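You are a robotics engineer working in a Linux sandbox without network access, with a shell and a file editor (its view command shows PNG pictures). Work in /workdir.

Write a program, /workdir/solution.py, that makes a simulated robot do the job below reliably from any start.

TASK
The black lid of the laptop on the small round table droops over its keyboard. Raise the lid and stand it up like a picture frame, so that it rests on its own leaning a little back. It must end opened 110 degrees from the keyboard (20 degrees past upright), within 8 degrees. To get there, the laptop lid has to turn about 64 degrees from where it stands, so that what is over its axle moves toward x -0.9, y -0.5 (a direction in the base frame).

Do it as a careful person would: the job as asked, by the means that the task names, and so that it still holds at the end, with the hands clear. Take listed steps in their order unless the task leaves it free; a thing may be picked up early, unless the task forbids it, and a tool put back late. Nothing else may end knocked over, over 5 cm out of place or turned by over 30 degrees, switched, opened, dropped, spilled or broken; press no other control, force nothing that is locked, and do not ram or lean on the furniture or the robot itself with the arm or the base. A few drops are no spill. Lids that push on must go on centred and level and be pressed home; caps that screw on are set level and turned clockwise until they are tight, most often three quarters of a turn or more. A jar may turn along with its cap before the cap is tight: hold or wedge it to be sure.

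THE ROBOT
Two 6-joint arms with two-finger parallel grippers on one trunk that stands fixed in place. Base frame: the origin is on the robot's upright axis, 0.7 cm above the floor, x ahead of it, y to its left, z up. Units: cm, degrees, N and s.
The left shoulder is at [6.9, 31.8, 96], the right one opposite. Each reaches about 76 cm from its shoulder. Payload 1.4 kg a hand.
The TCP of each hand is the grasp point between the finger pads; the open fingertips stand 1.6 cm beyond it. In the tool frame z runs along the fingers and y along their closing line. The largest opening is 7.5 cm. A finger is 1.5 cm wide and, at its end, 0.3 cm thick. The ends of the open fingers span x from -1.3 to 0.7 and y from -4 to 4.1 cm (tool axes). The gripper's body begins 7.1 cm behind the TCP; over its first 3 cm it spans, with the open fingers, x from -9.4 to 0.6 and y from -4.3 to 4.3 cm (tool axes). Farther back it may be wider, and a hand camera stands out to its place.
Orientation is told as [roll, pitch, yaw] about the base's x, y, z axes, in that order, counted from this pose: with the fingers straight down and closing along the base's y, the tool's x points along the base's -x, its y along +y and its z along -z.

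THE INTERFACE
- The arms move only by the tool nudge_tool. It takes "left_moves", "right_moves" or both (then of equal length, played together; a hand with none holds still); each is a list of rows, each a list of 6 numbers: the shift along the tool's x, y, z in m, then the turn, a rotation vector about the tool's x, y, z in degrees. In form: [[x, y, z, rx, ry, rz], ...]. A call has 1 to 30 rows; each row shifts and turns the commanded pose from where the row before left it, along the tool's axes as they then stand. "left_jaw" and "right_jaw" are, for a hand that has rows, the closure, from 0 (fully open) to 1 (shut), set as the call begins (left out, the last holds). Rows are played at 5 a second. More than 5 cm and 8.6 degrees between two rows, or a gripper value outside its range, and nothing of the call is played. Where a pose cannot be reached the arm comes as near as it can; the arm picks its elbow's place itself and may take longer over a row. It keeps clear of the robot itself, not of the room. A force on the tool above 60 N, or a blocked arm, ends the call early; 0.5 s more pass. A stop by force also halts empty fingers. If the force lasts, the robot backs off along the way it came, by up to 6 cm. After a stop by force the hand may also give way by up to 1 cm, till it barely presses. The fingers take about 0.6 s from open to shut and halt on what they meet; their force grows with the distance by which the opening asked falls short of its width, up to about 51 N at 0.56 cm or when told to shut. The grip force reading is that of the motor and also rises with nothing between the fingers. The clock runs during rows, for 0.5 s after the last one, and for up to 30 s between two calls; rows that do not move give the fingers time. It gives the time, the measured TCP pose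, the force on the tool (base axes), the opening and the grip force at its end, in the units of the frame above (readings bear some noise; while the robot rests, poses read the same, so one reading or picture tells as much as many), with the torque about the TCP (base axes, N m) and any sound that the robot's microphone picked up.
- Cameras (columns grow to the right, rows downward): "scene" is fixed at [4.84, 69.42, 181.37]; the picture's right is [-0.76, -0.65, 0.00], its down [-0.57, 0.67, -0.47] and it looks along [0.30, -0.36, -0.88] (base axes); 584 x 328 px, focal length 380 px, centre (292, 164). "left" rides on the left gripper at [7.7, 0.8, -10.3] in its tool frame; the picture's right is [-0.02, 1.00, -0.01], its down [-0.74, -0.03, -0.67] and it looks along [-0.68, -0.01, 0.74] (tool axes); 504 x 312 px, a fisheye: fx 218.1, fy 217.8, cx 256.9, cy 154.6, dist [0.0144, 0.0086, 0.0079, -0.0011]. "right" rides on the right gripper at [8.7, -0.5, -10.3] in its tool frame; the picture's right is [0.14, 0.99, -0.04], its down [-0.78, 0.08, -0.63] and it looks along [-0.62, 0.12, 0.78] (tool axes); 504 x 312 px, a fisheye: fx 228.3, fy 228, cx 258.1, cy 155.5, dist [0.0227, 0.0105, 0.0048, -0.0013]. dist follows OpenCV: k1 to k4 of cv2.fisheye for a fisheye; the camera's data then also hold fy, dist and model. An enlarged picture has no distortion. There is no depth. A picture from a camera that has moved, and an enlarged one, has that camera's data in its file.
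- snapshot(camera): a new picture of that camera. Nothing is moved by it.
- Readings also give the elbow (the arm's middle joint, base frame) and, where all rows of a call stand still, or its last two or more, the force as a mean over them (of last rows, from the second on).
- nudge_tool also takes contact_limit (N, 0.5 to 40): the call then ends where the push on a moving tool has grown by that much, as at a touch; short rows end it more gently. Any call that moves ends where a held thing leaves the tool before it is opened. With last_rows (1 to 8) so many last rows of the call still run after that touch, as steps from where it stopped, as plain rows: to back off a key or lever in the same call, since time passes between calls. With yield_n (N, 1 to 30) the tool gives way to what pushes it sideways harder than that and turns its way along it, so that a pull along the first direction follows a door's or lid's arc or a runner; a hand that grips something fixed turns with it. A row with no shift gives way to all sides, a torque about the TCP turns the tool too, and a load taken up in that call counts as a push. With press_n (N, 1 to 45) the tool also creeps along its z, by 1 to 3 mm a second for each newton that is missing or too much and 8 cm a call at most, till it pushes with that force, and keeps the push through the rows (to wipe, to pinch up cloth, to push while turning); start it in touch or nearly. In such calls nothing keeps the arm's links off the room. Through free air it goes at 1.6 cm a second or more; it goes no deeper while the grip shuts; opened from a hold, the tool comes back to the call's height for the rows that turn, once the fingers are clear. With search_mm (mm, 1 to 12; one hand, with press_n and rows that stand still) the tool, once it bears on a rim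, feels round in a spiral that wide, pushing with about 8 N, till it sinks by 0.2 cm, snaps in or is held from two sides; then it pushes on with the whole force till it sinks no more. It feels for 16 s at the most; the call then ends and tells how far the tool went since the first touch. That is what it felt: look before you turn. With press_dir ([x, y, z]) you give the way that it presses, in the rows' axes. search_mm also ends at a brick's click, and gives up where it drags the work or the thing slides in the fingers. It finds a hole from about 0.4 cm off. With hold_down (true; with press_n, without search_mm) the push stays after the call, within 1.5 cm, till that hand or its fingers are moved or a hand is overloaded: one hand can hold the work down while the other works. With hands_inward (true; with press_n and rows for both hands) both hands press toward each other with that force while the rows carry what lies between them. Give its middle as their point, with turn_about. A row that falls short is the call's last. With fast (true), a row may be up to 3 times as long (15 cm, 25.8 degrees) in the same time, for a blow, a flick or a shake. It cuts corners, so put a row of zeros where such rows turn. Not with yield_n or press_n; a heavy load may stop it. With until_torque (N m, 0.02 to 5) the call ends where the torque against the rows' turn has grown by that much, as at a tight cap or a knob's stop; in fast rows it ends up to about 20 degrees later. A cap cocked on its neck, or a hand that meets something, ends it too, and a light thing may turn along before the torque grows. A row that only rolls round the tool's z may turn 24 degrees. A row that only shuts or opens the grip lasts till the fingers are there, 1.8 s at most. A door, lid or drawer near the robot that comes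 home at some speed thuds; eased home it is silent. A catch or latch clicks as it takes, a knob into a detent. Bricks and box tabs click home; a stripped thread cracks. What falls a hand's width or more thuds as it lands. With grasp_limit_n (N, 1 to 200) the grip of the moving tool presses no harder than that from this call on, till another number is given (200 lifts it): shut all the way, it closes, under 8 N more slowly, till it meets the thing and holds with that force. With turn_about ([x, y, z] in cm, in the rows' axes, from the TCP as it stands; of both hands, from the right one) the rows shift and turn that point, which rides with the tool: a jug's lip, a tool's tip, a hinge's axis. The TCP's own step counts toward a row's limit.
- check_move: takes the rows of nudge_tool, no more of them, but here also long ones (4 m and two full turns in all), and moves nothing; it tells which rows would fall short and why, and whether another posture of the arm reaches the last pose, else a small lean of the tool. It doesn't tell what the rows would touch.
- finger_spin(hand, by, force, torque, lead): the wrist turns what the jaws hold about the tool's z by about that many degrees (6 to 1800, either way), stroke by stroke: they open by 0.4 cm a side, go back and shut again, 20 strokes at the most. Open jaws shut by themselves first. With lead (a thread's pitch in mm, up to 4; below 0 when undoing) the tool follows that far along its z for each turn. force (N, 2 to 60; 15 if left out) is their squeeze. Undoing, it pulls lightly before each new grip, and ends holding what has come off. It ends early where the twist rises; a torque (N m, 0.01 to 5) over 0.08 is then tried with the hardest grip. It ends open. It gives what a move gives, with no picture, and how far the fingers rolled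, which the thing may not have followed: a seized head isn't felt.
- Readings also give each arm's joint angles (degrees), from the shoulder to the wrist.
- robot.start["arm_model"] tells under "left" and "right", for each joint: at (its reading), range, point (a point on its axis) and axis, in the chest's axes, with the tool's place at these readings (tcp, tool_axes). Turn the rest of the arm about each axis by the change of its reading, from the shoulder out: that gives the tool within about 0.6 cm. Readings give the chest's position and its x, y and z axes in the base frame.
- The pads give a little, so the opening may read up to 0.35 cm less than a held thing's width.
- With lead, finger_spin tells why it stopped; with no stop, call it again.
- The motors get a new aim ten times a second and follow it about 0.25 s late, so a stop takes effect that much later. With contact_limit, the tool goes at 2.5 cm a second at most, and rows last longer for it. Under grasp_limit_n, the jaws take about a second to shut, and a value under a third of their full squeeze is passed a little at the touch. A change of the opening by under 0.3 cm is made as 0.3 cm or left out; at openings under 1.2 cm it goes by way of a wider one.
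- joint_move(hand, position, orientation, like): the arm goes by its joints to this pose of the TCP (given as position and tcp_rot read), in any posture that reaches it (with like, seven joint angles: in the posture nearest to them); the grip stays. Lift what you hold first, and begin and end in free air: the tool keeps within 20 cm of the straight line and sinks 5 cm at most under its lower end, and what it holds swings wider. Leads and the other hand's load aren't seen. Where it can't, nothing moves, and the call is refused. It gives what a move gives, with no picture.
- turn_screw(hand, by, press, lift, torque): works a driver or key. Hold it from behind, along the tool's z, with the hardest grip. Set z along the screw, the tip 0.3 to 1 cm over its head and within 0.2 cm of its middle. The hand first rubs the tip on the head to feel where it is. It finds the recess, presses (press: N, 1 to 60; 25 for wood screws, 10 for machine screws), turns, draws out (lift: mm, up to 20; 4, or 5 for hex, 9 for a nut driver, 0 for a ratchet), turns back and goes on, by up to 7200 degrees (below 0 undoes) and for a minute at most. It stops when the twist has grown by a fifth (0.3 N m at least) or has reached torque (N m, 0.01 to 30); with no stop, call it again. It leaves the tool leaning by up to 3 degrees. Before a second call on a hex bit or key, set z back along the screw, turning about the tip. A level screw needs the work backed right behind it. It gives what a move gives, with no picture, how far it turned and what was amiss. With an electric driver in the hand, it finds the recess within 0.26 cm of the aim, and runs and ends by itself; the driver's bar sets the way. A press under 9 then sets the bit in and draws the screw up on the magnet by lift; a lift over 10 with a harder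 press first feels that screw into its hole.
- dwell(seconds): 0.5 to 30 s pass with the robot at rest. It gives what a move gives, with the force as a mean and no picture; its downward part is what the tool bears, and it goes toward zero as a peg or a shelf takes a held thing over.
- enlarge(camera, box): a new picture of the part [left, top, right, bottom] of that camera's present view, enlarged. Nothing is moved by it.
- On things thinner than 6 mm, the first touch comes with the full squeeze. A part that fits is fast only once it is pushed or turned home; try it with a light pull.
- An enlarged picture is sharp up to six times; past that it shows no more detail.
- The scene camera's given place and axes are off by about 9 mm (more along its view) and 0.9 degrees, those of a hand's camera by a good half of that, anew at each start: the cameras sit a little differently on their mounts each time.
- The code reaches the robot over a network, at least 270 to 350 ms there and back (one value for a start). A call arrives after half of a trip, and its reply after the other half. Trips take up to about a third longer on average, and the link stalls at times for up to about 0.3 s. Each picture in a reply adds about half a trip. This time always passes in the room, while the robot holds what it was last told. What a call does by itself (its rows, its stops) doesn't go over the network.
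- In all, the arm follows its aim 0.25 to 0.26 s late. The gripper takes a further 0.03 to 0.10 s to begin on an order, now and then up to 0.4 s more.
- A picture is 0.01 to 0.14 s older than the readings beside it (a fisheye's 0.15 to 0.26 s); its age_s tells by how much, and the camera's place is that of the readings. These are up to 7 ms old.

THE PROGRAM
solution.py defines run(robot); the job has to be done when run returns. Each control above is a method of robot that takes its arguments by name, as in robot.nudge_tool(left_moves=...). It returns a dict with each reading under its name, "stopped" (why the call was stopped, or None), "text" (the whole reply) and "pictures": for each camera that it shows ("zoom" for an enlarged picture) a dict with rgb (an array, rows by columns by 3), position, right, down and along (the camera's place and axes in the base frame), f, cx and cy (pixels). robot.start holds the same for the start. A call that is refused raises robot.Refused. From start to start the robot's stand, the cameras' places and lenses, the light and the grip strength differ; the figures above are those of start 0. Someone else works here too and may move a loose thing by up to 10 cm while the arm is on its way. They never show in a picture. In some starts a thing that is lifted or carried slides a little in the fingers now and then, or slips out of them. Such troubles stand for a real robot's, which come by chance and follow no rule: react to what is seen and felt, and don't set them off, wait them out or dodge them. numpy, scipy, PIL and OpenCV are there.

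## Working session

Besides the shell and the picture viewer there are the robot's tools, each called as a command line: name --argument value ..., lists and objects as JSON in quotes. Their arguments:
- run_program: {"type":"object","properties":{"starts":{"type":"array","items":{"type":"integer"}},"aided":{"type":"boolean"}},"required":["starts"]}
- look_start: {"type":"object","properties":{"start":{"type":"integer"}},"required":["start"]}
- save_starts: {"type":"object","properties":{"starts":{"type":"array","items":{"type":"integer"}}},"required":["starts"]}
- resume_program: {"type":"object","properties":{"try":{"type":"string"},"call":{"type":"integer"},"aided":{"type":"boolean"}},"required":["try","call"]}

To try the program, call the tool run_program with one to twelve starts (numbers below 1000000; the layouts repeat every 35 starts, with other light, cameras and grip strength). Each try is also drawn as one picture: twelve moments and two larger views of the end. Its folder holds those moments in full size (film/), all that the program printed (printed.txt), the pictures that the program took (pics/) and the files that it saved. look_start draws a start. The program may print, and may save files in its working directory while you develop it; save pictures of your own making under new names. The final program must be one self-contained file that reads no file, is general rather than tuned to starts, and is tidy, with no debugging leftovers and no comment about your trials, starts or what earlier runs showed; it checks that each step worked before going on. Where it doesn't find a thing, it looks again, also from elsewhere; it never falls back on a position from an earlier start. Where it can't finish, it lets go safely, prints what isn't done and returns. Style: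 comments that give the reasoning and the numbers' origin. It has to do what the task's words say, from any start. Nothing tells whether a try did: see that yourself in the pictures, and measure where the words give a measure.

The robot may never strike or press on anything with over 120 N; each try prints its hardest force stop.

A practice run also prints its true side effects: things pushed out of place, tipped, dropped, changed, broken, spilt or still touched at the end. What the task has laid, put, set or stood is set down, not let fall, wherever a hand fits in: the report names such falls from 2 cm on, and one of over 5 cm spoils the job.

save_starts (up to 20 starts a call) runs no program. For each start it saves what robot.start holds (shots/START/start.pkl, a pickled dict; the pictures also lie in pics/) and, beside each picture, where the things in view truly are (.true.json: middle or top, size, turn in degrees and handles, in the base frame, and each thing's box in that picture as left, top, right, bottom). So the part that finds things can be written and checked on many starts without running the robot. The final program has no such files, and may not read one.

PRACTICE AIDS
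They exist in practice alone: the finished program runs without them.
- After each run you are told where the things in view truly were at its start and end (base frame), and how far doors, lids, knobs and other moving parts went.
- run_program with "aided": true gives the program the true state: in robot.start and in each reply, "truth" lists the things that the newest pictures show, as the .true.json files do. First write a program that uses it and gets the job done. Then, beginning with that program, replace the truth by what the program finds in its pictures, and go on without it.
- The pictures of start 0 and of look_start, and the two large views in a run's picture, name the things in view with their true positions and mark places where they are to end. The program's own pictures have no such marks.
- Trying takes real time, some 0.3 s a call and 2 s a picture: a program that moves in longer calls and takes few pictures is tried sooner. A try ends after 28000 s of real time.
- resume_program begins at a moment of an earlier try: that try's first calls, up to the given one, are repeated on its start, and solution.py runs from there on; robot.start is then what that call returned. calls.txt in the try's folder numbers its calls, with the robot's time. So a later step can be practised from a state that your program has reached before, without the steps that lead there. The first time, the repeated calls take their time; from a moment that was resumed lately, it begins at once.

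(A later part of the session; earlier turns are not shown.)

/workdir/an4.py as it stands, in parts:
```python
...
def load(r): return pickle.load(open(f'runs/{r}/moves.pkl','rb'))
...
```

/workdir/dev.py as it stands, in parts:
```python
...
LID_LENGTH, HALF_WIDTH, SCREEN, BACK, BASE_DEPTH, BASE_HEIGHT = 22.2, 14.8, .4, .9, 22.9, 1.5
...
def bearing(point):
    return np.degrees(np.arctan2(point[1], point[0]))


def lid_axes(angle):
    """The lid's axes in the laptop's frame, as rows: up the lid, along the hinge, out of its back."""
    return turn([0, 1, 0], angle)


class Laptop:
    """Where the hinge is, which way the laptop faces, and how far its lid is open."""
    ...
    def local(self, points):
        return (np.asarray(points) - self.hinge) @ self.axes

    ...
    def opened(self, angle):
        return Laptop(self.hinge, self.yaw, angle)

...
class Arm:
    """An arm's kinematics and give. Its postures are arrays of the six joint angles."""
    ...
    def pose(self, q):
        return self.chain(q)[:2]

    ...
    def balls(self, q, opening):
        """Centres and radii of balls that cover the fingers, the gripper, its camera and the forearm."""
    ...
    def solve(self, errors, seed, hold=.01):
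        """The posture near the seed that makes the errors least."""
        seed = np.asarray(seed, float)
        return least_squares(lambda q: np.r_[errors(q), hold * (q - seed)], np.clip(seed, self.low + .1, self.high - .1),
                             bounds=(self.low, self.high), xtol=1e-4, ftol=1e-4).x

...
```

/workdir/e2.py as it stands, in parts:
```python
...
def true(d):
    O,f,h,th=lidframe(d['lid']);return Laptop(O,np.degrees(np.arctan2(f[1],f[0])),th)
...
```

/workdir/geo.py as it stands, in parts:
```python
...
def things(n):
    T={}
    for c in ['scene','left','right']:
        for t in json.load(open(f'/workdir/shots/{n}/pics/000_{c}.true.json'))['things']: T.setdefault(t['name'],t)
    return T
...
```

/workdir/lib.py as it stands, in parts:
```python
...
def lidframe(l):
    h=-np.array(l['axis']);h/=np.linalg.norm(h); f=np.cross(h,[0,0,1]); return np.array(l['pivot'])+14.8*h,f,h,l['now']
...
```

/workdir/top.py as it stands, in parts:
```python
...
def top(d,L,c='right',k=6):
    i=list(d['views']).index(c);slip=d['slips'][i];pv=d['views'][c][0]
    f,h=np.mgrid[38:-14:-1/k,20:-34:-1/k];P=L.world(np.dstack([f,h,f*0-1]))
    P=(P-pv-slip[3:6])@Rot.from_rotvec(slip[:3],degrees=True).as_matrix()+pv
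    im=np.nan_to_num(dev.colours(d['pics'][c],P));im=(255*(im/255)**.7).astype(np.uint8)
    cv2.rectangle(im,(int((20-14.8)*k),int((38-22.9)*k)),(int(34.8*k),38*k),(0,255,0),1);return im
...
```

```bash
cd /workdir && cat sim.py && cat try2.py && cat wrap.py && cat build.py
```

```text
"""Own rough model of the arms, the table and the laptop, for trying controllers offline."""
import mujoco, pickle, sys, time
from geo import *
class Refused(Exception): pass
def S(v): return ' '.join('%.5f'%x for x in np.ravel(v))
def finger(s):
    V=[]
    for z,xs,t0,t1 in [(1.6,(.7,-.6),0,.25),(0,(.7,-2),0,.55),(-2,(.7,-3.8),0,1.1),(-4,(.7,-6),0,2.),(-6.3,(.7,-9.4),0,2.8)]:
        V.append([(x,s*t,z) for x in xs for t in (t0,t1)])
    return [np.array(V[i]+V[i+1])/100 for i in range(4)]
class Sim:
    Refused=Refused
    def __init__(s,n,tau=3.,mu=.33,mut=.3,pad=.9,seed=0,err=1.,mass=1.,flex=.075,fr=1.,at=None):
        rng=np.random.default_rng(seed+1000*n)
        s.start=pickle.load(open(f'/workdir/shots/{n}/start.pkl','rb'));s.T=things(n)
        s.O,f,h,s.th0=lidframe(s.T['laptop lid']);s.A=np.c_[f,h,UP];s.flex=flex
        if at: s.O=np.r_[at[:2],s.O[2]];s.A=rot(UP,np.radians(at[2]));s.th0=at[3];s.T={}
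        s.arms={k:Arm(s,k) for k in('left','right')}
        s.off={k:err*rng.normal(size=6)*[.2,.2,.3,1.5,1.5,1.5] for k in s.arms}
        X='';ACT='';EQ=''
        ME=''.join(f'<mesh name="f{j}{i}" vertex="{S(v)}"/>' for j,sg in enumerate((1,-1)) for i,v in enumerate(finger(sg)))
        for k,a in s.arms.items():
            ct='contype="2" conaffinity="5"' if k=='left' else 'contype="4" conaffinity="3"'
            for i in range(6):
                X+=f'<body name="{k}{i}" gravcomp="1"><inertial pos="{S(a.pt[i]/100)}" mass="{[1,1,1,.5,.4,.3][i]}" diaginertia=".002 .002 .002"/><joint name="{k}{i}" pos="{S(a.pt[i]/100)}" axis="{S(a.ax[i])}" range="{S(np.radians(a.rng[i]-a.at[i]))}" armature=".05" damping="{[8,8,8,1,1,1][i]}" frictionloss="{fr*[.8,.8,.8,.08,.08,.08][i]}"/>'
                ACT+=f'<position name="{k}{i}" joint="{k}{i}" kp="{KJ[i]/(1+flex)}"/>'
                if i in(1,2): X+=f'<geom name="{k}link{i}" type="capsule" fromto="{S(a.pt[i]/100)} {S(a.pt[i+1]/100)}" size=".035" {ct}/>'
                if i==3: X+=f'<geom name="{k}link3" type="capsule" fromto="{S(a.pt[3]/100)} {S((a.tcp+a.R@[-4.5,0,-16.5])/100+(a.pt[4]-a.tcp-a.R@[-4.5,0,-16.5])/np.linalg.norm(a.pt[4]-a.tcp-a.R@[-4.5,0,-16.5])*.045)}" size=".034" {ct}/>'
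            q=Rot.from_matrix(a.R).as_quat()
            X+=f'<body name="{k}tool" pos="{S(a.tcp/100)}" quat="{S(np.r_[q[3],q[:3]])}" gravcomp="1"><inertial pos="0 0 -.1" mass=".3" diaginertia=".001 .001 .001"/>'
            X+=f'<geom name="{k}plate" type="box" pos="-.044 0 -.082" size=".05 .043 .011" {ct}/><geom name="{k}motor" type="cylinder" pos="-.045 0 -.14" size=".031 .047" {ct}/><geom name="{k}cam" type="box" pos=".09 0 -.118" size=".017 .017 .017" {ct}/><geom name="{k}brk" type="box" pos=".035 0 -.122" size=".045 .006 .004" {ct}/>'
            for j,sg in enumerate((1,-1)):
                X+=f'<body name="{k}f{j}" gravcomp="1"><inertial pos="0 0 0" mass=".1" diaginertia=".0001 .0001 .0001"/><joint name="{k}f{j}" type="slide" axis="0 {sg} 0" range="0 .0375" armature="1" damping="100"/>'+''.join(f'<geom name="{k}f{j}_{i}" type="mesh" mesh="f{j}{i}" {ct}/>' for i in range(4))+f'<geom name="{k}f{j}_p" type="box" pos="-.0015 {sg*.0006} -.004" size=".0075 .0008 .0197" friction="{pad} .002 .0001" {ct}/></body>'
            EQ+=f'<joint joint1="{k}f0" joint2="{k}f1" solref=".005 1"/>'
            ACT+=f'<position name="{k}jaw" joint="{k}f0" kp="36000" forcerange="-102 102"/>'
            X+='</body>'*7
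        q=Rot.from_matrix(s.A).as_quat();Q=S(np.r_[q[3],q[:3]]);W=lambda p:S((s.O+s.A@p)/100)
        OB=''
        for nm,t in s.T.items():
            if nm in('water bottle','bottle cap'): OB+=f'<geom name="{nm}" type="cylinder" pos="{S(np.array(t["centre"])/100)}" size="{t["size"][0]/200} {t["size"][2]/200}"/>'
            if nm in('small parts box','parts carton'): OB+=f'<geom name="{nm}" type="box" pos="{S(np.array(t["centre"])/100)}" size="{S(np.array(t["size"])/200)}" euler="0 0 {np.radians(t["yaw"])}"/>'
        xml=f'''<mujoco><compiler angle="radian"/><option timestep=".002" integrator="implicitfast" cone="elliptic" impratio="10" noslip_iterations="3"/>
<default><geom friction="{mu} .002 .0001" solref=".006 1" contype="1" conaffinity="7"/></default><asset>{ME}</asset><worldbody><light pos="0 0 3"/>
<geom name="table" type="box" pos="{W([-1,3,-3.5])}" quat="{Q}" size=".31 .29 .02" friction="{mut} .002 .0001" priority="1" rgba="1 .5 0 1"/>{OB}{X}
<body name="base" pos="{W([0,0,0])}" quat="{Q}"><freejoint name="base"/><geom name="base" type="box" pos=".115 0 -.0075" size=".114 .148 .0075" mass="{.9*mass}"/>
<body name="lid"><joint name="lid" axis="0 -1 0" range="0 2.27" frictionloss="{tau}" damping=".05" armature=".002" solreffriction=".005 1" solimpfriction=".99 .999 .001"/><geom name="lid" type="box" pos=".11 0 .0065" size=".112 .148 .0025" mass="{.42*mass}" rgba=".1 .1 .1 1"/></body></body>
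</worldbody><equality>{EQ}</equality><actuator>{ACT}</actuator></mujoco>'''
        s.m=m=mujoco.MjModel.from_xml_string(xml);s.d=d=mujoco.MjData(m)
        d.joint('lid').qpos[0]=np.radians(s.th0)
        s.ji={k:[m.joint(f'{k}{i}').qposadr[0] for i in range(6)] for k in s.arms}
        s.ai={k:[m.actuator(f'{k}{i}').id for i in range(6)] for k in s.arms}
        s.w={k:7.5 for k in s.arms};s.wg=dict(s.w);s.gl={k:51. for k in s.arms}
        for k in s.arms:
            d.joint(k+'f0').qpos[0]=d.joint(k+'f1').qpos[0]=.0375;d.actuator(k+'jaw').ctrl[0]=.0375
            d.qpos[s.ji[k]]=np.radians(s.off[k])
        s.tipg={m.geom(f'{k}f{j}_{i}').id:(k,pad if i=='p' else mu) for k in s.arms for j in(0,1) for i in(0,'p')}
        for g in s.tipg: m.geom_priority[g]=2
        s.hits={};s.maxtilt=0;s.maxlead=0;s.blocked=0;s.calls=0
        s.play({k:a.q for k,a in s.arms.items()},.3)
        s.start=dict(s.start);s.start['truth']=s.truth()
    def qm(s,k):
        a=s.arms[k];qt=np.degrees(s.d.qpos[s.ji[k]])+a.at-s.off[k];return qt+s.flex/(1+s.flex)*(a.q-qt)
    def play(s,goal,T):
        n=max(1,int(T/.02));q0={k:a.q.copy() for k,a in s.arms.items()}
        for i in range(n):
            for k,a in s.arms.items():
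                a.q=q0[k]+(goal.get(k,q0[k])-q0[k])*(i+1)/n
                s.d.ctrl[s.ai[k]]=np.radians(a.q-a.at+s.off[k])
                s.w[k]+=np.clip(s.wg[k]-s.w[k],-.25,.25);j=s.m.actuator(k+'jaw');s.d.ctrl[j.id]=s.w[k]/200;j.forcerange[:]=[-2*s.gl[k],2*s.gl[k]]
            mujoco.mj_step(s.m,s.d,10)
            for (g1,g2),fr in zip(s.d.contact.geom,s.d.contact.frame):
                for g in(g1,g2):
                    if g in s.tipg:
                        k,mu=s.tipg[g];s.m.geom_friction[g,0]=mu if abs(s.d.body(k+'tool').xmat[1::3]@fr[:3])>.65 else .02
        for (a,b),F in s.contacts().items(): s.hits[a,b]=max(s.hits.get((a,b),0),np.linalg.norm(F[0]))
        s.maxtilt=max(s.maxtilt,s.state()[4])
    def contacts(s):
        C={};f=np.zeros(6)
        for i in range(s.d.ncon):
            c=s.d.contact[i];a,b=s.m.geom(c.geom1).name,s.m.geom(c.geom2).name
            mujoco.mj_contactForce(s.m,s.d,i,f);F=c.frame.reshape(3,3).T@f[:3]
            if not a.startswith(('left','right')):a,b,F=b,a,-F
            if (a,b) in(('base','table'),('table','base')) or f[0]<.05:continue
            k=(a.split('_')[0],b);o=C.get(k,[np.zeros(3),np.zeros(3),0]);C[k]=[o[0]+F@s.A,o[1]+f[0]*((c.pos*100-s.O)@s.A),o[2]+f[0]]
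        return {k:(v[0],v[1]/v[2]) for k,v in C.items()}
    def state(s):
        b=s.d.body('base');R=s.A.T@b.xmat.reshape(3,3);c=(b.xpos*100-s.O)@s.A+R@[11.5,0,0]-[11.5,0,0]
        return np.degrees(s.d.joint('lid').qpos[0]),c[0],c[1],np.degrees(np.arctan2(R[1,0],R[0,0])),np.degrees(np.arccos(min(1,R[2,2])))
    def show(s): return 'th %.1f d(%.1f %.1f) yaw %.1f tilt %.1f '%s.state()+' '.join(f'{a}>{b} {F.round(0)}@{p.round(0)}' for (a,b),(F,p) in s.contacts().items())
    def truth(s):
        b=s.d.body('base');R=b.xmat.reshape(3,3)
        return [dict(name='laptop lid',axis=list(-R[:,1]),pivot=list(b.xpos*100-14.8*R[:,1]),now=s.state()[0])]
    def read(s,stopped=None):
        r=dict(time=s.d.time,stopped=stopped,pictures={},text='')
        for k,a in s.arms.items():
            q=s.qm(k);p,R,P,X=a.fk(q);Jm=np.r_[np.cross(X,(p-P)/100).T,X.T]
            W=-np.linalg.lstsq(Jm.T,KJ*np.radians(a.q-q),rcond=1e-3)[0]
            r.update({k+'_position':list(p),k+'_tcp_rot':list(Rot.from_matrix(R@R0).as_euler('xyz',degrees=True)),k+'_joint angles':list(np.insert(q,2,0)),k+'_width':round(float(s.d.joint(k+'f0').qpos[0]*200),2),k+'_contact_force':list(W[:3]),k+'_wrist_torque':list(W[3:])})
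        return r
    def solve(s,a,p,R,q):
        for _ in range(8):
            p1,R1,P,X=a.fk(q);e=np.r_[p-p1,15*Rot.from_matrix(R@R1.T).as_rotvec()]
            if np.abs(e).max()<1e-3:break
            Jm=np.r_[np.cross(X,p1-P).T,15*X.T];q=np.clip(q+np.degrees(Jm.T@np.linalg.solve(Jm@Jm.T+.05*np.eye(6),e)),a.rng[:,0],a.rng[:,1])
        return q
    def nudge_tool(s,left_moves=None,right_moves=None,left_jaw=None,right_jaw=None,grasp_limit_n=None,**kw):
        M={k:v for k,v in(('left',left_moves),('right',right_moves)) if v};s.calls+=1
        for k,j in(('left',left_jaw),('right',right_jaw)):
            if j is not None and k in M:
                if not 0<=j<=1: raise Refused('jaw')
                s.wg[k]=7.5*(1-j)
            if grasp_limit_n and k in M:s.gl[k]=min(51,grasp_limit_n)
        n=len(next(iter(M.values())));assert n<=30
        for i in range(n):
            g={}
            for k,rows in M.items():
                a=s.arms[k];x=np.array(rows[i]);assert np.linalg.norm(x[:3])<=.05 and np.linalg.norm(x[3:])<=8.6
                a.cp=a.cp+a.cR@x[:3]*100;a.cR=a.cR@Rot.from_rotvec(x[3:],degrees=True).as_matrix();g[k]=s.solve(a,a.cp,a.cR,a.q)
            s.play(g,.2)
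            for k in M:
                a=s.arms[k];q=s.qm(k);lead=np.linalg.norm(a.fk(q)[0]-a.cp)+.5*np.linalg.norm(rv(a.fk(q)[1].T@a.cR));s.maxlead=max(s.maxlead,lead*(i==n-1))
                if lead>40 and i==n-1:
                    s.blocked+=1;G={x:s.qm(x) for x in M}
                    for x in M: s.arms[x].cp,s.arms[x].cR=s.arms[x].fk(G[x])[:2]
                    s.play(G,.1);s.play({},.5);return s.read(f'stopped ({k} hand): the arm was blocked')
        s.play({},.5);return s.read()
    def dwell(s,seconds): s.play({},seconds);return s.read()
    def snapshot(s,camera):
        r=s.read();r['truth']=s.truth();return r
import os;os.environ['OMP_NUM_THREADS']='1';os.environ['OPENBLAS_NUM_THREADS']='1'
import re,sys,io,contextlib,build,dev,multiprocessing as mp
from sim import *
def one(n,verbose=False,noise=0,P={},**kw):
    dev.P.update(P);kw.setdefault('err',0)
    s=Sim(n,**kw);rng=np.random.default_rng(n+77*kw.get('seed',0));e=rng.normal(size=5)*noise;rec=[];out=sys.stdout
    dev.find_table=lambda p:np.r_[(s.O+s.A@[1,6,0])[:2],74]
    def sight(j,arms,anew=False):
        b=s.d.body('base');R=b.xmat.reshape(3,3);x=e+rng.normal(size=5)*noise*[.5,.5,0,.7,.7]
        return dev.Laptop(np.r_[b.xpos[:2]*100,s.O[2]]+x[:3]*[.5,.5,.4],np.degrees(np.arctan2(R[1,0],R[0,0]))+.6*x[3],s.state()[0]+.6*x[4])
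    dev.Watcher.sight=sight
    def log(j,tag,**k):
        if verbose and re.match(verbose,tag):print(tag,' '.join('%s %.0f'%x for x in k.items()),'w%.1f|'%(j.left.width),re.sub(r'\S*>table \[.*?\]@\[.*?\]|left|ight|\.(?=[ \]])'+('' if P.get('at') else r'|@\[.*?\]'),'',s.show()).replace('  ',' ').replace('  ',' ').replace('[ ','['),file=out)
    dev.LOG=log
    for nm in('wedge','drag','pull','guide'):
        def wrap(j,*a,f=getattr(dev.Hands,nm),nm=nm,**k):
            t=nm[0].upper() if nm!='drag' else ('D' if j.seat is not None else a[0].side[0].upper())+'%+.0f'%a[2]
            try: return f(j,*a,**k)
            finally: rec.append(t+' %.0f(%.0f %.0f)%.0f'%s.state()[:4])
        setattr(dev.Hands,nm,wrap)
    buf=io.StringIO()
    with contextlib.redirect_stdout(buf): dev.run(s)
    msg=';'.join(dict.fromkeys(l.replace('A step was halted: ','').split('. The')[0] for l in buf.getvalue().splitlines() if not l.startswith('Done')))
    bad={k:round(v) for k,v in s.hits.items() if k[1] not in('lid','base','table') or not k[0][-2:] in('f0','f1','te','or')}
    th,x,y,yaw,tilt=s.state();ok=abs(th-110)<8 and np.hypot(x,y)<5 and abs(yaw)<30 and tilt<2
    return f"{'ok' if ok else 'FAIL'} {n},{kw.get('seed',0)} "+' '.join('%s%.2g'%(k[0],kw[k]) for k in('tau','pad','mut') if k in kw)+' |'+'|'.join(rec)+f'| tilt {s.maxtilt:.0f} {bad or ""} {msg}'.replace("'","")
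def w(a):
    try: return str(a.get('P',''))+one(**a)
    except Exception as e:
        import traceback;return f'{a} EXC {traceback.format_exc()[-600:]}'
def R(n,seed,lo=.6,hi=4.8,**k):
    g=np.random.default_rng(n*100+seed);return dict(dict(n=n,seed=seed,err=1,noise=1,tau=g.uniform(lo,hi),pad=g.uniform(.4,.9),mut=g.uniform(.26,.6)),**k)
if __name__=='__main__':
    A=eval(sys.argv[1])
    if isinstance(A,dict): print(one(verbose=sys.argv[2],**A))
    else:
        with mp.Pool(2,maxtasksperchild=1) as p:
            for r in p.imap(w,A):
                print(r,flush=True)
                if "EXC" in r: break
import sys; sys.path.insert(0,'/workdir')
import pickle, time, numpy as np, dev
from lib import truth, lidframe
def run(robot):
    data=[];lines=[];short=[];forces=[];moves=[];snaps=[];first={};errs=[];shares=[]
    class Spy:
        def __getattr__(s,n): return getattr(robot,n)
        def nudge_tool(s,**kw):
            r=robot.nudge_tool(**kw);moves[-1]['calls'].append((kw,{k:v for k,v in r.items() if k not in('pictures','truth')}));return r
        def snapshot(s,**kw):
            r=robot.snapshot(**kw);snaps.append(r);return r
    def log(j,tag,**k):
        if tag=='sight':
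            fit=k['fit'];got=None
            for r in snaps: got=truth(r,'laptop lid') or got
            T=None
            if got:
                O,f,h,th=lidframe(got);T=dev.Laptop(O,np.degrees(np.arctan2(f[1],f[0])),th)
            data.append(dict(pics={c:p for r in snaps for c,p in r['pictures'].items()},true=T and T.numbers(),near=j.laptop.numbers(),home=j.home.numbers(),fit=fit.laptop.numbers(),slips=fit.slips,shares=fit.shares,views={c:(v.pivot,v.slip,v.doubt) for c,v in k['views'].items()},things=[r.get('truth') for r in snaps]))
            snaps.clear();L=T or fit.laptop;first.setdefault('L',L);d=first['L'].local(L.world(dev.CENTRE))-dev.CENTRE
            s=f'{L.angle:.0f}({d[0]:.0f} {d[1]:.0f}){L.yaw-first["L"].yaw:.0f}'.replace('-0','0')
            e=np.r_[L.local(fit.laptop.hinge),(fit.laptop.numbers()-L.numbers())[3:]]
            if len(data)>1: errs.append(e)
            shares.append(max(fit.shares[1:]))
            lines.append(f'sight {s} err {e.round(1)} shares {np.round(fit.shares,2)}')
            if not short or not short[-1].endswith(s+'|'): short.append(s+'|')
            return
        if tag=='pull':forces.append(k['T'])
        lines.append(tag+' '+' '.join('%s %.0f'%x for x in k.items())+' w%.1f %.1f'%(j.left.width,j.right.width)+f' F {j.left.force.round(0)} {j.right.force.round(0)}')
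    dev.LOG=log;old=dev.Rig.move
    def move(self,goals,*a,**k):
        moves.append(dict(before={x.side:(x.aim.copy(),x.joints.copy()) for x in(self.left,self.right)},goals={x.side:q for x,q in goals.items()},calls=[],line=len(lines)));return old(self,goals,*a,**k)
    dev.Rig.move=move
    for nm in('wedge','drag','pull','guide'):
        def wrap(j,*a,f=getattr(dev.Hands,nm),nm=nm,**k):
            short.append((nm[0].upper() if nm!='drag' else ('D' if j.seat is not None else a[0].side[0].upper())+'%+.0f'%a[2])+' ');return f(j,*a,**k)
        setattr(dev.Hands,nm,wrap)
    t=time.process_time()
    try: dev.run(Spy())
    finally:
        pickle.dump((({k:v for k,v in robot.start.items() if k!='pictures'}),moves),open('moves.pkl','wb'));pickle.dump(data,open('data.pkl','wb'))
        open('log.txt','w').write('\n'.join(lines)+'\n')
        print('T%.0f'%np.median(forces or [0]),''.join(short),'err',' '.join('%.1f'%x for x in np.abs(errs).max(axis=0)),'sh %.2f'%min(shares),'cpu %.0f'%(time.process_time()-t))
import glob,sys
src='\n\n'.join(open(f).read() for f in sorted(glob.glob('/workdir/src/*.py')))
open('/workdir/dev.py','w').write(src)
open('/workdir/final.py','w').write(''.join(l for l in src.splitlines(True) if 'LOG(' not in l and not l.startswith('LOG =')))
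```

```bash
cd /workdir && cat src/2_see.py; ls runs | tail -20; cat an4.py
```

```text
# ------------------------------------------------------------------------------------------- seeing

# A usual table height serves to aim the first look only; the fit of the outline finds the true one.
TABLE_RADIUS, USUAL_TABLE_HEIGHT = 31., 74.
SIZE = 520  # pixels a side of a straightened picture
CHANCE = .3  # the share of a wrongly placed outline that clutter may happen to support

# How far a camera may truly be from its data: turn, shift, and the bloom of light parts in pixels.
# The scene camera's figures are the stated ones per axis; a hand's include the play of its arm.
SCENE_DOUBT, HAND_DOUBT = np.repeat([[.5, .6, .3], [2.5, .7, .3]], [3, 3, 1], axis=1)

Fit = namedtuple('Fit', 'score laptop slips shares')


def colours(picture, points):
    """The picture's colours at a 2-D array of points of the room; NaN where it does not show them."""
    axes = np.array([picture[name] for name in ('right', 'down', 'along')])
    x, y, z = np.moveaxis((points - picture['position']) @ axes.T, -1, 0)
    scale = 1 / np.maximum(z, 1e-3)
    if picture.get('model') == 'fisheye':
        aside = np.arctan2(np.hypot(x, y), z)
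        scale = aside * np.polyval([*picture['dist'][::-1], 1], aside ** 2) / (np.hypot(x, y) + 1e-9)
    columns = picture['cx'] - .5 + picture['f'] * scale * x
    rows = picture['cy'] - .5 + picture.get('fy', picture['f']) * scale * y
    return cv2.remap(np.float32(picture['rgb']), np.float32(columns), np.float32(rows), cv2.INTER_LINEAR,
                     borderValue=(np.nan,) * 3)


def find_table(pictures):
    """The middle of the round table within reach: the circle most often orange inside and not outside."""
    x, y = np.mgrid[20:90:2, -70:70:2].reshape(2, -1, 1)
    around = np.radians(np.arange(0, 360, 6))

    def orange(picture, radius):
        ring = np.broadcast_arrays(x + radius * np.cos(around), y + radius * np.sin(around), USUAL_TABLE_HEIGHT)
        red, _, blue = np.moveaxis(colours(picture, np.stack(ring, -1)), -1, 0)
        return np.maximum((red - blue) / (red + blue + 60), .15)  # up to .15 is grey under a warm light

    steps = [orange(picture, TABLE_RADIUS - 3) - orange(picture, TABLE_RADIUS + 3) for picture in pictures]
    best = np.nansum(np.clip((np.array(steps) - .1) / .15, 0, 1), axis=(0, 2)).argmax()
    return np.r_[x[best], y[best], USUAL_TABLE_HEIGHT]


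def box_edges(box):
    """Points 1 cm apart on a box's long edges, short of its rounded corners, and the edges' directions."""
    points, tangents = [], []
    for axis in np.flatnonzero(box[1] - box[0] > 3):
        for corner in ((0, 0), (0, 1), (1, 0), (1, 1)):
            for place in np.arange(box[0, axis] + 1.3, box[1, axis] - 1.2):
                points.append(np.insert(np.delete(box, axis, 1)[corner, (0, 1)], axis, place))
                tangents.append(np.eye(3)[axis])
    return np.array([points, tangents])


LID_EDGES, BASE_EDGES = box_edges(LID), np.hstack([box_edges(BASE), box_edges(KEYS)[:, ::2]])


def edges(angle):
    return np.hstack([LID_EDGES @ lid_axes(angle), BASE_EDGES])


def outline(angle, eye):
    """The edge points that part black from light as seen from the eye, and the way to the light side.

    The lid, the keys and the sides of the base are black; the deck and the table are light.
    """
    def covered(box, spots, axes=np.eye(3)):
        depths = (box[:, None] - axes @ eye) / ((spots - eye) @ axes.T + 1e-9)
        return depths.min(axis=0).max(axis=1) <= depths.max(axis=0).min(axis=1)

    def black(spots):
        base = covered(BASE, spots) & ~covered(DECK, spots)
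        return base | covered(KEYS, spots) | covered(LID, spots, lid_axes(angle))

    points, tangents = edges(angle)
    sides = unit(np.cross(tangents, points - eye))
    a, b, c, d = (black(points + step * sides) for step in (-.5, -.02, .02, .5))
    shown = np.flatnonzero((a == b) & (b != c) & (c == d))  # strips under 0.5 cm are lost in the blur
    return shown, points[shown], (sides * np.where(a, 1, -1)[:, None])[shown]


class View:
    """A picture, straightened about the laptop, in which its outline is sought.

    A slip is the error of the camera's data, in the order of the doubts above. A hand's camera turns
    about the TCP, whose place is known better than its direction.
    """

    def __init__(self, picture, target, pivot, slip, doubt):
        self.position, self.pivot, self.slip, self.doubt = np.array(picture['position']), pivot, slip, doubt
        along = target - self.position
        right = np.cross(along, UP)
        self.axes = unit(np.array([right, np.cross(along, right), along]))
        self.focal = max(225, 4 * np.linalg.norm(along))  # the cameras resolve about 4 pixels a cm
        y, x = (np.mgrid[:SIZE, :SIZE] - SIZE / 2) / self.focal
        rgb = colours(picture, self.position + np.dstack([x, y, 1 - (x * x + y * y) / 4]) @ self.axes)
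        self.rgb = rgb  # LOG(
        self.red, _, blue = np.moveaxis(cv2.GaussianBlur(rgb, (0, 0), .8), -1, 0)
        # Orange counts as light, so that the table stands out from the lid even in its shadow.
        self.light = np.log(np.minimum(self.red + np.maximum(0, self.red - blue - 15), 400) + 20)
        down, right = np.nan_to_num(np.gradient(self.light))
        slope = np.hypot(down, right) + 1e-6
        maps = [np.clip(((right * np.cos(way) + down * np.sin(way)) / slope - .8) / .15, 0, 1)
                * np.clip((slope - .02) / .1, 0, 1) for way in np.arange(16) * np.pi / 8]
        # For each of 16 directions: is there an edge facing that way within two or three pixels?
        self.maps = np.array([cv2.blur(cv2.dilate(cv2.blur(m, (3, 3)), np.ones((3, 3))), (3, 3)) for m in maps])

    def project(self, points, slip):
        turned = (points - self.pivot - slip[3:6]) @ Rotation.from_rotvec(slip[:3], degrees=True).as_matrix()
        rays = unit((turned + self.pivot - self.position) @ self.axes.T)
        return SIZE / 2 + 2 * self.focal * rays[..., :2] / (1 + rays[..., 2:])

    def draw(self, laptop, slip):
        shown, points, sides = outline(laptop.angle, laptop.local(self.position))
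        spots, beside = (self.project(laptop.world(p), slip) for p in (points, points + .1 * sides))
        return shown, spots, unit(beside - spots)

    def scores(self, spots, normals):
        facing = np.round(np.arctan2(normals[:, 1], normals[:, 0]) * 8 / np.pi).astype(int) % 16
        spots = np.clip(spots + .5, 0, SIZE - 1).astype(int)
        return (self.maps[facing, spots[..., 1], spots[..., 0]] - CHANCE).sum(axis=1)

    def guesses(self, near, swing, angles):
        """The three best, distinct placings within 15 cm of the one given and within swing of its yaw."""
        shifts = np.mgrid[-15:15.1:1.2, -15:15.1:1.2, :1].reshape(3, -1).T
        found, best = [], []
        for yaw in near.yaw + np.arange(-swing, swing + 1, 4):
            for angle in angles:
                laptop = Laptop(near.hinge, yaw, angle)
                shown, _, normals = (values[::2] for values in self.draw(laptop, self.slip))
                spots = self.project(laptop.world(edges(angle)[0, shown]) + shifts[:, None], self.slip)
                scores = self.scores(spots, normals)
                found.append([scores.max(), *(near.hinge + shifts[scores.argmax()]), yaw, angle])
        for guess in np.array(sorted(found, reverse=True))[:, 1:]:
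            if len(best) < 3 and all(np.any(np.abs(guess - other) > [4, 4, 4, 9, 13]) for other in best):
                best.append(guess)
        return [Laptop.of(guess) for guess in best]

    def match(self, laptop, slip, reach, roam):
        """The picture's edge within reach (pixels) of each outline point, with a weight for its contrast."""
        shown, spots, normals = self.draw(laptop, slip)
        if roam:  # the camera's turn moves the outline as a whole
            most = self.focal * np.radians(3 * self.doubt[0]) + 6
            shifts = np.mgrid[-most:most:2, -most:most:2].reshape(2, -1).T
            spots += shifts[self.scores(spots + shifts[:, None], normals).argmax()]
        steps = np.arange(-reach - 1.5, reach + 1.6, .25)
        lines = np.float32(spots[:, None] + steps[:, None] * normals[:, None])
        profiles = (cv2.remap(image, lines, None, cv2.INTER_CUBIC) for image in (self.light, self.red))
        light, red = (np.nan_to_num(profile[:, 8:] - profile[:, :-8]) for profile in profiles)
        # The logarithm picks the right edge but draws it to the dark side, so the last rounds go by red.
        at = (light * np.exp(-.5 * (steps[4:-4] / reach) ** 2) if reach > 3 else red).argmax(axis=1)
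        offsets, contrast = steps[4 + at], light[np.arange(len(at)), at]
        weights = np.clip((contrast - .06) / .2, 0, 1) * (np.abs(offsets) < reach)
        return shown, spots + offsets[:, None] * normals, normals, weights

    def misses(self, laptop, slip, match):
        shown, found, normals, _ = match
        spots = self.project(laptop.world(edges(laptop.angle)[0, shown]), slip)
        return np.sum((spots - found) * normals, axis=1) - slip[6]


def settle(views, guess, height, height_doubt):
    """Fit the laptop and the cameras' slips to the edges in all the views, in ever narrower rounds."""
    state = np.concatenate([guess.numbers()] + [view.slip for view in views])
    expected = np.r_[state[:2], height, state[3:]]
    doubt = np.concatenate([[10, 10, height_doubt, 20, 20]] + [view.doubt for view in views])

    def misses(x):
        return [view.misses(Laptop.of(x), slip, match)
                for view, slip, match in zip(views, x[5:].reshape(-1, 7), matches)]

    def errors(x):
        return np.concatenate([(x - expected) / doubt] + [match[3] * off / (1 + (4 * off / reach) ** 2) ** .3
                                                          for match, off in zip(matches, misses(x))])

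    for reach in (8, 6, 4, 2.5, 2):
        matches = [view.match(Laptop.of(state), slip, reach, roam=reach == 8)
                   for view, slip in zip(views, state[5:].reshape(-1, 7))]
        state = least_squares(errors, state, method='lm', ftol=1e-3).x
    support = [match[3] * np.exp(-off ** 2) for match, off in zip(matches, misses(state))]
    return Fit((np.concatenate(support) - CHANCE).sum(), Laptop.of(state), state[5:].reshape(-1, 7),
               [points.mean() for points in support])


def locate(views, near, swing, angles, height_doubt):
    """Each view proposes placings; the one that all the views together support best wins."""
    height = near.hinge[2]
    guesses = [settle([view], guess, height, min(1, height_doubt)).laptop
               for view in views for guess in view.guesses(near, swing, angles)]
    return max((settle(views, guess, height, height_doubt) for guess in [near] + guesses), key=lambda fit: fit.score)
035_start4
035_start5
035_start7
036_start0
036_start12
036_start3
036_start9
038_start41
039_start34
039_start42
039_start44
039_start45
039_start46
039_start51
039_start53
039_start54
039_start57
039_start58
039_start68
039_start69
import pickle,sys,numpy as np,dev,re
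np.set_printoptions(precision=0,suppress=True,linewidth=220)
def S(x): return ' '.join('%.0f'%v for v in np.ravel(x)).replace('-0 ','0 ')
def load(r): return pickle.load(open(f'runs/{r}/moves.pkl','rb'))
def show(r,a,b,sides=('left','right'),log=True):
    st,M=load(r);A={s:dev.Arm(st,s) for s in sides};lines=open(f'runs/{r}/log.txt').read().split('\n')
    for i in range(a,min(b,len(M))):
        m=M[i];kw,rep=m['calls'][-1];o=f"{i} n{sum(len(k.get('left_moves') or k['right_moves']) for k,_ in m['calls'])}"
        for s,arm in A.items():
            if s in m['goals']:
                arm.read(rep);g=m['goals'][s];o+=f" {s[0].upper()} q[{S(arm.joints)}] lag[{S(g-arm.joints)}] st{arm.strain(g):.0f} F[{S(arm.force)}]"
        print(o,(rep['stopped'] or '')[8:50])
        if log and i+1<len(M):
            for l in lines[m['line']:M[i+1]['line']]: print('      ',l.split(' F [')[0])
def stops(r): return [i for i,m in enumerate(load(r)[1]) if m['calls'] and m['calls'][-1][1]['stopped']]
if __name__=='__main__':
    r=sys.argv[1];i=stops(r)[0] if sys.argv[2]=='s' else int(sys.argv[2]);show(r,i-int(sys.argv[3]),i+int(sys.argv[4]),*map(eval,sys.argv[5:]))
```

```bash
cd /workdir && ls runs/039_start45 runs/039_start45/film | head -40; cat top.py; python - <<'E'
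import json,glob
f=sorted(glob.glob('/workdir/shots/3/pics/*scene*.true.json'))[0]
for t in json.load(open(f)) if isinstance(json.load(open(f)),list) else json.load(open(f))['things']:
    print({k:v for k,v in t.items() if k!='box'})
E
```

```text
runs/039_start45:
calls.txt
data.pkl
film
film.png
log.txt
moves.pkl
pics
printed.txt
solution.py

runs/039_start45/film:
00_0s.png
01_40s.png
02_85s.png
03_120s.png
04_182s.png
05_272s.png
06_392s.png
07_452s.png
08_506s.png
09_560s.png
10_667s.png
11_713s.png
import pickle,numpy as np,dev,cv2,sys
from scipy.spatial.transform import Rotation as Rot
def top(d,L,c='right',k=6):
    i=list(d['views']).index(c);slip=d['slips'][i];pv=d['views'][c][0]
    f,h=np.mgrid[38:-14:-1/k,20:-34:-1/k];P=L.world(np.dstack([f,h,f*0-1]))
    P=(P-pv-slip[3:6])@Rot.from_rotvec(slip[:3],degrees=True).as_matrix()+pv
    im=np.nan_to_num(dev.colours(d['pics'][c],P));im=(255*(im/255)**.7).astype(np.uint8)
    cv2.rectangle(im,(int((20-14.8)*k),int((38-22.9)*k)),(int(34.8*k),38*k),(0,255,0),1);return im
if __name__=='__main__':
    rows=[]
    for r in sys.argv[1:]:
        D=[d for d in pickle.load(open(f'runs/{r}/data.pkl','rb')) if len(d['views'])==3];L=dev.Laptop.of(D[1]['fit'])
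        rows.append(np.hstack([top(d,L) for d in (D[1],D[-2],D[-1])]))
    cv2.imwrite('pics/v.png',np.vstack(rows)[...,::-1])
{'name': 'laptop lid', 'centre': [58.7, -4.1, 85.5], 'handles': [[63.9, -5.6, 95.1]], 'moves': 'turns', 'axis': [-0.27, -0.96, 0.0], 'pivot': [49.8, -17.0, 75.5], 'now': 60.4, 'shut_open': [0.0, 130.0]}
{'name': 'parts carton', 'centre': [57.6, 28.2, 78.8], 'size': [5.1, 5.1, 9.5], 'yaw': 101.0, 'tilt': 0, 'foot_top_z': [74.0, 83.5]}
{'name': 'parts box lid', 'centre': [56.1, 18.8, 78.7], 'size': [8.0, 8.0, 1.1], 'yaw': 89.0, 'tilt': 0, 'foot_top_z': [78.2, 79.3]}
{'name': 'adapter lead', 'centre': [58.3, -26.2, 74.3], 'corners': [[57.9, -21.3, 74.8], [60.1, -29.7, 72.6], [60.7, -29.6, 72.2], [57.9, -21.3, 74.8]], 'top_z': 75.3}
{'name': 'small parts box', 'centre': [56.1, 18.8, 76.4], 'size': [7.5, 7.5, 4.8], 'yaw': 89.0, 'tilt': 0, 'foot_top_z': [74.0, 78.8]}
{'name': 'laptop cable plug', 'centre': [58.2, -20.1, 74.8], 'size': [1.1, 0.6, 2.5], 'yaw': 164.0, 'tilt': 90, 'foot_top_z': [74.5, 75.1]}
{'name': 'usb adapter', 'centre': [62.6, -29.4, 71.1], 'size': [1.7, 1.0, 4.0], 'yaw': 6.0, 'tilt': 123, 'foot_top_z': [69.3, 72.9]}
{'name': 'small screwdriver', 'centre': [34.7, -2.1, 74.8], 'size': [1.6, 1.6, 13.7], 'yaw': 104.0, 'tilt': 90, 'foot_top_z': [73.7, 75.8]}
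{'name': 'small screwdriver', 'centre': [27.8, 4.3, 74.8], 'size': [1.6, 1.6, 13.7], 'yaw': -59.0, 'tilt': 90, 'foot_top_z': [73.7, 75.8]}
{'name': 'water bottle', 'centre': [71.2, 16.3, 87.6], 'size': [8.6, 8.6, 27.2], 'yaw': 93.0, 'tilt': 0, 'foot_top_z': [74.0, 101.2]}
{'name': 'usb cable', 'centre': [69.6, -17.1, 74.9], 'corners': [[64.2, -29.3, 70.0], [70.3, -26.4, 70.9], [80.2, -8.0, 74.6], [67.6, -5.3, 75.8]], 'top_z': 76.7}
{'name': 'bottle cap', 'centre': [71.2, 16.3, 102.5], 'size': [6.4, 6.4, 5.2], 'yaw': 93.0, 'tilt': 0, 'foot_top_z': [99.9, 105.1]}
{'name': 'laptop', 'centre': [64.9, -5.9, 74.8], 'size': [22.8, 1.5, 29.6], 'yaw': 164.0, 'tilt': 90, 'foot_top_z': [74.0, 75.6]}
```

```bash
cd /workdir && cat > top2.py <<'E'
from top import *
ims=[]
for r in sys.argv[1:]:
    D=[d for d in pickle.load(open(f'runs/{r}/data.pkl','rb')) if len(d['views'])==3];L=dev.Laptop.of(D[1]['fit'])
    ims.append(top(D[1],L))
cv2.imwrite('pics/v.png',np.vstack([np.hstack(ims[i:i+4]) for i in range(0,len(ims),4)])[...,::-1])
E
python top2.py 039_start{34,42,45,46,51,53,57,58}; grep -l -i "tipp\|out of place" runs/*/printed.txt | head; cat runs/039_start45/printed.txt | tail -5 | cut -c1-600
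```

```text
A step was halted: stopped in row 3 (right hand): the arm was blocked (hand on something outside); the commanded pose is now the measured one
A step was halted: stopped in row 3 (right hand): the arm was blocked (hand on something outside); the commanded pose is now the measured one
A step was halted: the arms went slack
Not done: the laptop cannot be made out. The lid was last at 110 degrees, and the laptop 39 cm from its place.
T3 51(0 0)0|W 59(0 0)-4|D+0 58(-6 0)-2|D-3 58(-11 1)-3|W 59(-11 1)-3|P 60(-21 1)-6|P 60(-21 1)-6|P 60(-30 3)-5|P 60(-32 4)-10|P 60(-33 5)-14|P 60(-33 5)-13|P 59(-33 6)-12|P 59(-33 6)-12|P 59(-33 6)-12|P 59(-35 6)-15|P 59(-35 7)-15|P 58(-36 7)-14|P 58(-36 8)-12|P 58(-37 9)-12|P 57(-42 8)6| err 3.3 5.8 6.3 1.1 18.9 sh 0.24 cpu 85
```

View /workdir/pics/v.png

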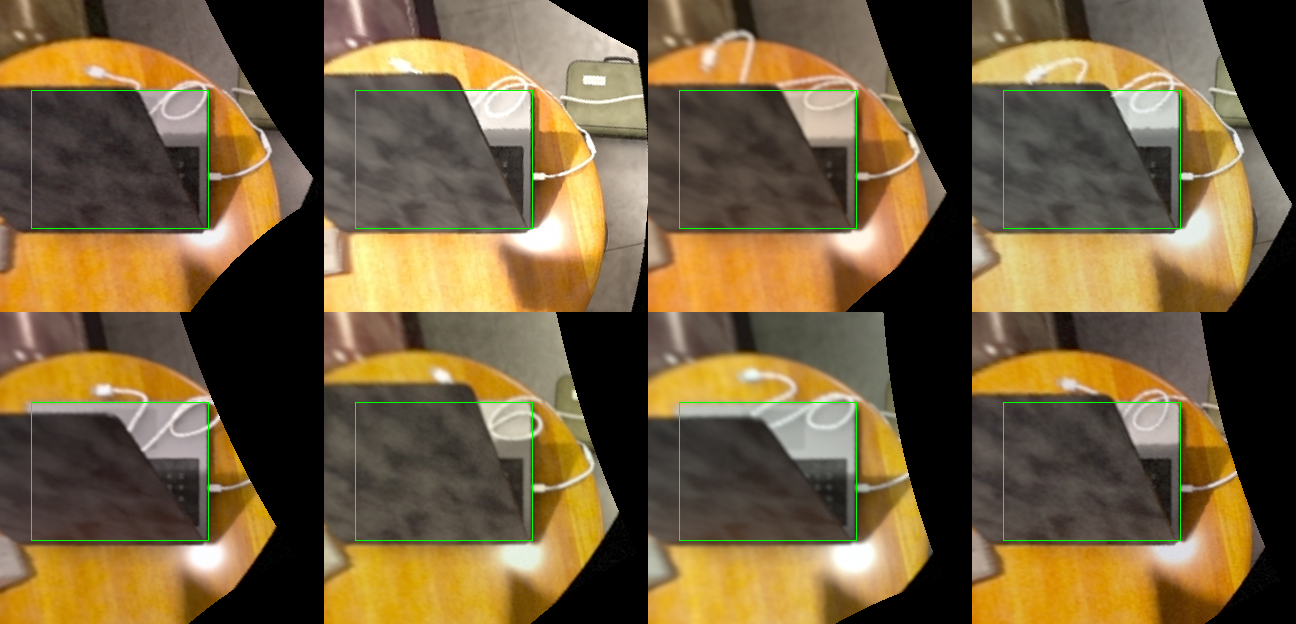

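```bash
cd /workdir && cat > s3.py <<'E'
import pickle,numpy as np,dev,sys
from dev import *
from geo import things,lidframe
np.set_printoptions(precision=0,suppress=True,linewidth=200)
def lay(n):
    st=pickle.load(open(f'shots/{n}/start.pkl','rb'));O,f,h,th=lidframe(things(n)['laptop lid'])
    return Arm(st,'left'),Arm(st,'right'),Laptop(O,bearing(f),th)
def side(arm,L,radius,sign,seed):
    A=lid_axes(L.angle);edge=[radius,-HALF_WIDTH+1.5,.65]@A
    def errors(q):
        p,r=arm.pose(q);R=A@L.axes.T@r
        return np.r_[3*(L.local(p)-edge),20*(R[:,1]-[0,0,sign]),2*(R[:,2]-[0,1,0])]
    q=arm.solve(errors,seed,.002);p,r=arm.pose(q);R=A@L.axes.T@r
    c,rad=arm.balls(q,7.5);loc=L.local(c)
    return q,np.degrees(np.arccos(R[2,1]*sign)),np.degrees(np.arctan2(R[0,2],R[1,2])),np.linalg.norm(L.local(p)-edge),(loc[:,2]+1.5-rad).min()
if __name__=='__main__':
    l,r,L=lay(34);print(r.points.round(1),r.low,r.high,r.tcp,r.at)
    for n in(34,33,11,5,21,22):
        l,r,L=lay(n)
        for sign in(1,-1):
            q=[5,70,45,20,45,25 if sign>0 else -100];o=''
            for a in(46,60,75,90,110):
                q,sk,dirn,e,cl=side(r,L.opened(a),18,sign,q);o+=f'|{a}: {q} sk{sk:.0f} d{dirn:.0f} e{e:.1f} c{cl:.0f} '
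            print(n,sign,o.replace('.  ',' ').replace('. ',' '))
E
python s3.py
```

```text
[[  6. -30.  92.]
 [  8. -30.  96.]
 [ 20. -30. 120.]
 [ 44. -30. 112.]
 [ 48. -30. 105.]
 [ 44. -30. 102.]] [-140.  -80.   24.  -80.   10. -110.] [165. 110. 148.  70. 170. 115.] [ 40. -30.  88.] [-0. 27. 93. 60. 90. -0.]
34 1 |46: [ -0 100 24 -65 29 74.] sk1 d22 e0.0 c3 |60: [  0 75 51 -42 10 35.] sk0 d1 e0.0 c7 |75: [  1 58 79 -48 11 16.] sk0 d0 e0.0 c8 |90: [  3 47 99 -57 12  0.] sk0 d0 e0.0 c8 |110: [  5 39 121 -71 14 -20.] sk0 d0 e0.0 c7 
34 -1 |46: [   3  93  50 -80  24 -110.] sk1 d14 e0.0 c1 |60: [   2  86  55 -80  10 -110.] sk12 d3 e0.9 c5 |75: [   3  68  85 -80  10 -110.] sk38 d2 e1.2 c8 |90: [   4  57 103 -80  10 -110.] sk60 d2 e1.3 c9 |110: [   5  48 121 -80  10 -110.] sk90 d2 e1.4 c9 
33 1 |46: [ -2 94 24 -52 18 67.] sk2 d12 e0.1 c5 |60: [ -2 74 54 -53 10 46.] sk0 d3 e0.0 c7 |75: [ -1 59 80 -64 10 30.] sk0 d3 e0.0 c7 |90: [  0 45 100 -59 10  4.] sk0 d1 e0.0 c8 |110: [  2 36 123 -69 12 -19.] sk0 d0 e0.0 c7 
33 -1 |46: [   0  88  55 -80  20 -110.] sk1 d12 e0.0 c2 |60: [  -0  79  66 -80  10 -110.] sk15 d4 e0.7 c6 |75: [   1  64  89 -80  10 -110.] sk38 d3 e1.1 c8 |90: [   2  53 106 -80  10 -110.] sk60 d2 e1.3 c9 |110: [   3  44 124 -80  10 -110.] sk89 d1 e1.4 c9 
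11 1 |46: [ -4 74 54 -32 10 39.] sk0 d-1 e0.0 c6 |60: [ -3 59 77 -46 12 29.] sk0 d-0 e0.0 c7 |75: [ -2 47 97 -54 13 15.] sk0 d0 e0.0 c8 |90: [ -0 37 115 -62 15  0.] sk0 d0 e0.0 c8 |110: [  3 30 135 -75 18 -20.] sk0 d0 e0.0 c7 
11 -1 |46: [  -3  78  72 -80  10 -110.] sk8 d1 e0.2 c3 |60: [  -2  66  89 -80  10 -110.] sk26 d1 e0.7 c6 |75: [  -1  55 105 -80  10 -110.] sk45 d1 e1.0 c9 |90: [   0  47 118 -80  10 -110.] sk65 d1 e1.2 c10 |110: [   3  39 133 -80  10 -110.] sk93 d2 e1.3 c10 
5 1 |46: [  4 77 49 -39 10 47.] sk0 d1 e0.0 c6 |60: [  5 62 74 -46 10 31.] sk0 d0 e0.0 c7 |75: [  6 49 94 -53 11 15.] sk0 d0 e0.0 c8 |90: [  8 39 112 -61 13  0.] sk0 d0 e0.0 c8 |110: [ 11 32 133 -74 16 -20.] sk0 d0 e0.0 c7 
5 -1 |46: [   6  81  68 -80  10 -110.] sk6 d2 e0.2 c3 |60: [   6  68  86 -80  10 -110.] sk24 d1 e0.7 c6 |75: [   8  57 103 -80  10 -110.] sk45 d1 e1.1 c9 |90: [   9  48 117 -80  10 -110.] sk65 d1 e1.2 c10 |110: [  11  40 132 -80  10 -110.] sk93 d2 e1.3 c10 
21 1 |46: [-10 77 24 66 10 -33.] sk5 d-8 e0.1 c8 |60: [-10 63 45 70 10 -58.] sk1 d-11 e0.0 c9 |75: [ -9 40 82 42 10 -59.] sk0 d-10 e0.0 c10 |90: [ -9 24 111 10 10 -54.] sk0 d-8 e0.0 c10 |110: [ -8 12 141 -33 10 -50.] sk0 d-5 e0.0 c8 
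21 -1 |46: [ -10  63  99 -80  10 -110.] sk18 d5 e0.5 c4 |60: [  -9  53 112 -80  10 -110.] sk35 d3 e0.8 c7 |75: [  -9  43 125 -80  10 -110.] sk53 d2 e1.1 c10 |90: [  -8  35 137 -80  10 -110.] sk72 d-0 e1.3 c11 |110: [  -6  30 148 -80  10 -110.] sk98 d-2 e2.4 c10 
22 1 |46: [-12 79 24 64 10 -33.] sk5 d-9 e0.1 c8 |60: [-12 65 44 70 10 -59.] sk1 d-11 e0.0 c9 |75: [-11 41 85 36 10 -57.] sk0 d-10 e0.0 c10 |90: [-11 25 114  2 10 -51.] sk0 d-8 e0.0 c10 |110: [-10 17 143 -43 10 -47.] sk0 d-5 e0.0 c8 
22 -1 |46: [ -12  65  98 -80  10 -110.] sk19 d4 e0.5 c4 |60: [ -11  55 111 -80  10 -110.] sk36 d3 e0.9 c8 |75: [ -11  45 124 -80  10 -110.] sk54 d1 e1.1 c10 |90: [ -10  37 136 -80  10 -110.] sk73 d-1 e1.3 c11 |110: [  -8  32 148 -80  10 -110.] sk100 d-2 e2.0 c11 
```

```bash
cd /workdir && for f in exp?.py job_old.py job_ratchet.py job_hook.py; do echo "== $f $(wc -l <$f)"; grep -n -i -m4 '"""\|side edge\|def ' $f | cut -c1-200; done; ls runs | sed 's/_start.*//' | uniq -c | tr '\n' ' '
```

```text
== exp1.py 55
3:def run(robot):
19:    def look():
23:    def show(tag,r,pr=True):
== exp2.py 55
3:def run(robot):
19:    def look():
23:    def show(tag,r,pr=True):
== exp3.py 21
6:def run(robot):
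11:    def push(q,back,down,w):
== exp4.py 22
6:def run(robot):
== exp5.py 17
5:def move(self,goals,*a,**k):
8:        def __getattr__(s,n): return getattr(rob,n)
9:        def nudge_tool(s,**kw): last['r']=rob.nudge_tool(**kw);last['k']=kw;return last['r']
== exp6.py 24
6:def run(robot):
== job_old.py 110
7:    def views(self,laptop):
11:    def stop_pose(self,laptop,p):
13:    def enter(self,laptop):
24:    def lever(self,laptop,q):
== job_ratchet.py 140
10:    def views(self,laptop):
14:    def stop_pose(self,laptop,p):
16:    def tip(self,laptop):
19:    def press(self,laptop,q,force,opening=0):
== job_hook.py 127
7:    def views(self,laptop):
11:    def stop_pose(self,laptop,p):
13:    def tip(self,laptop):
16:    def press(self,laptop,q,force,opening=0):
      1 002       1 004       4 005       4 006       1 007       1 008       1 009       1 010       1 011       2 012       2 013       2 014       1 015       1 016       2 017       2 018       1 019       1 020       2 021      10 022       1 023       2 024       1 025       1 026       4 027       3 028       2 029       3 030       3 031       4 032       1 033       6 034      10 035       4 036       1 038      12 039 
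```

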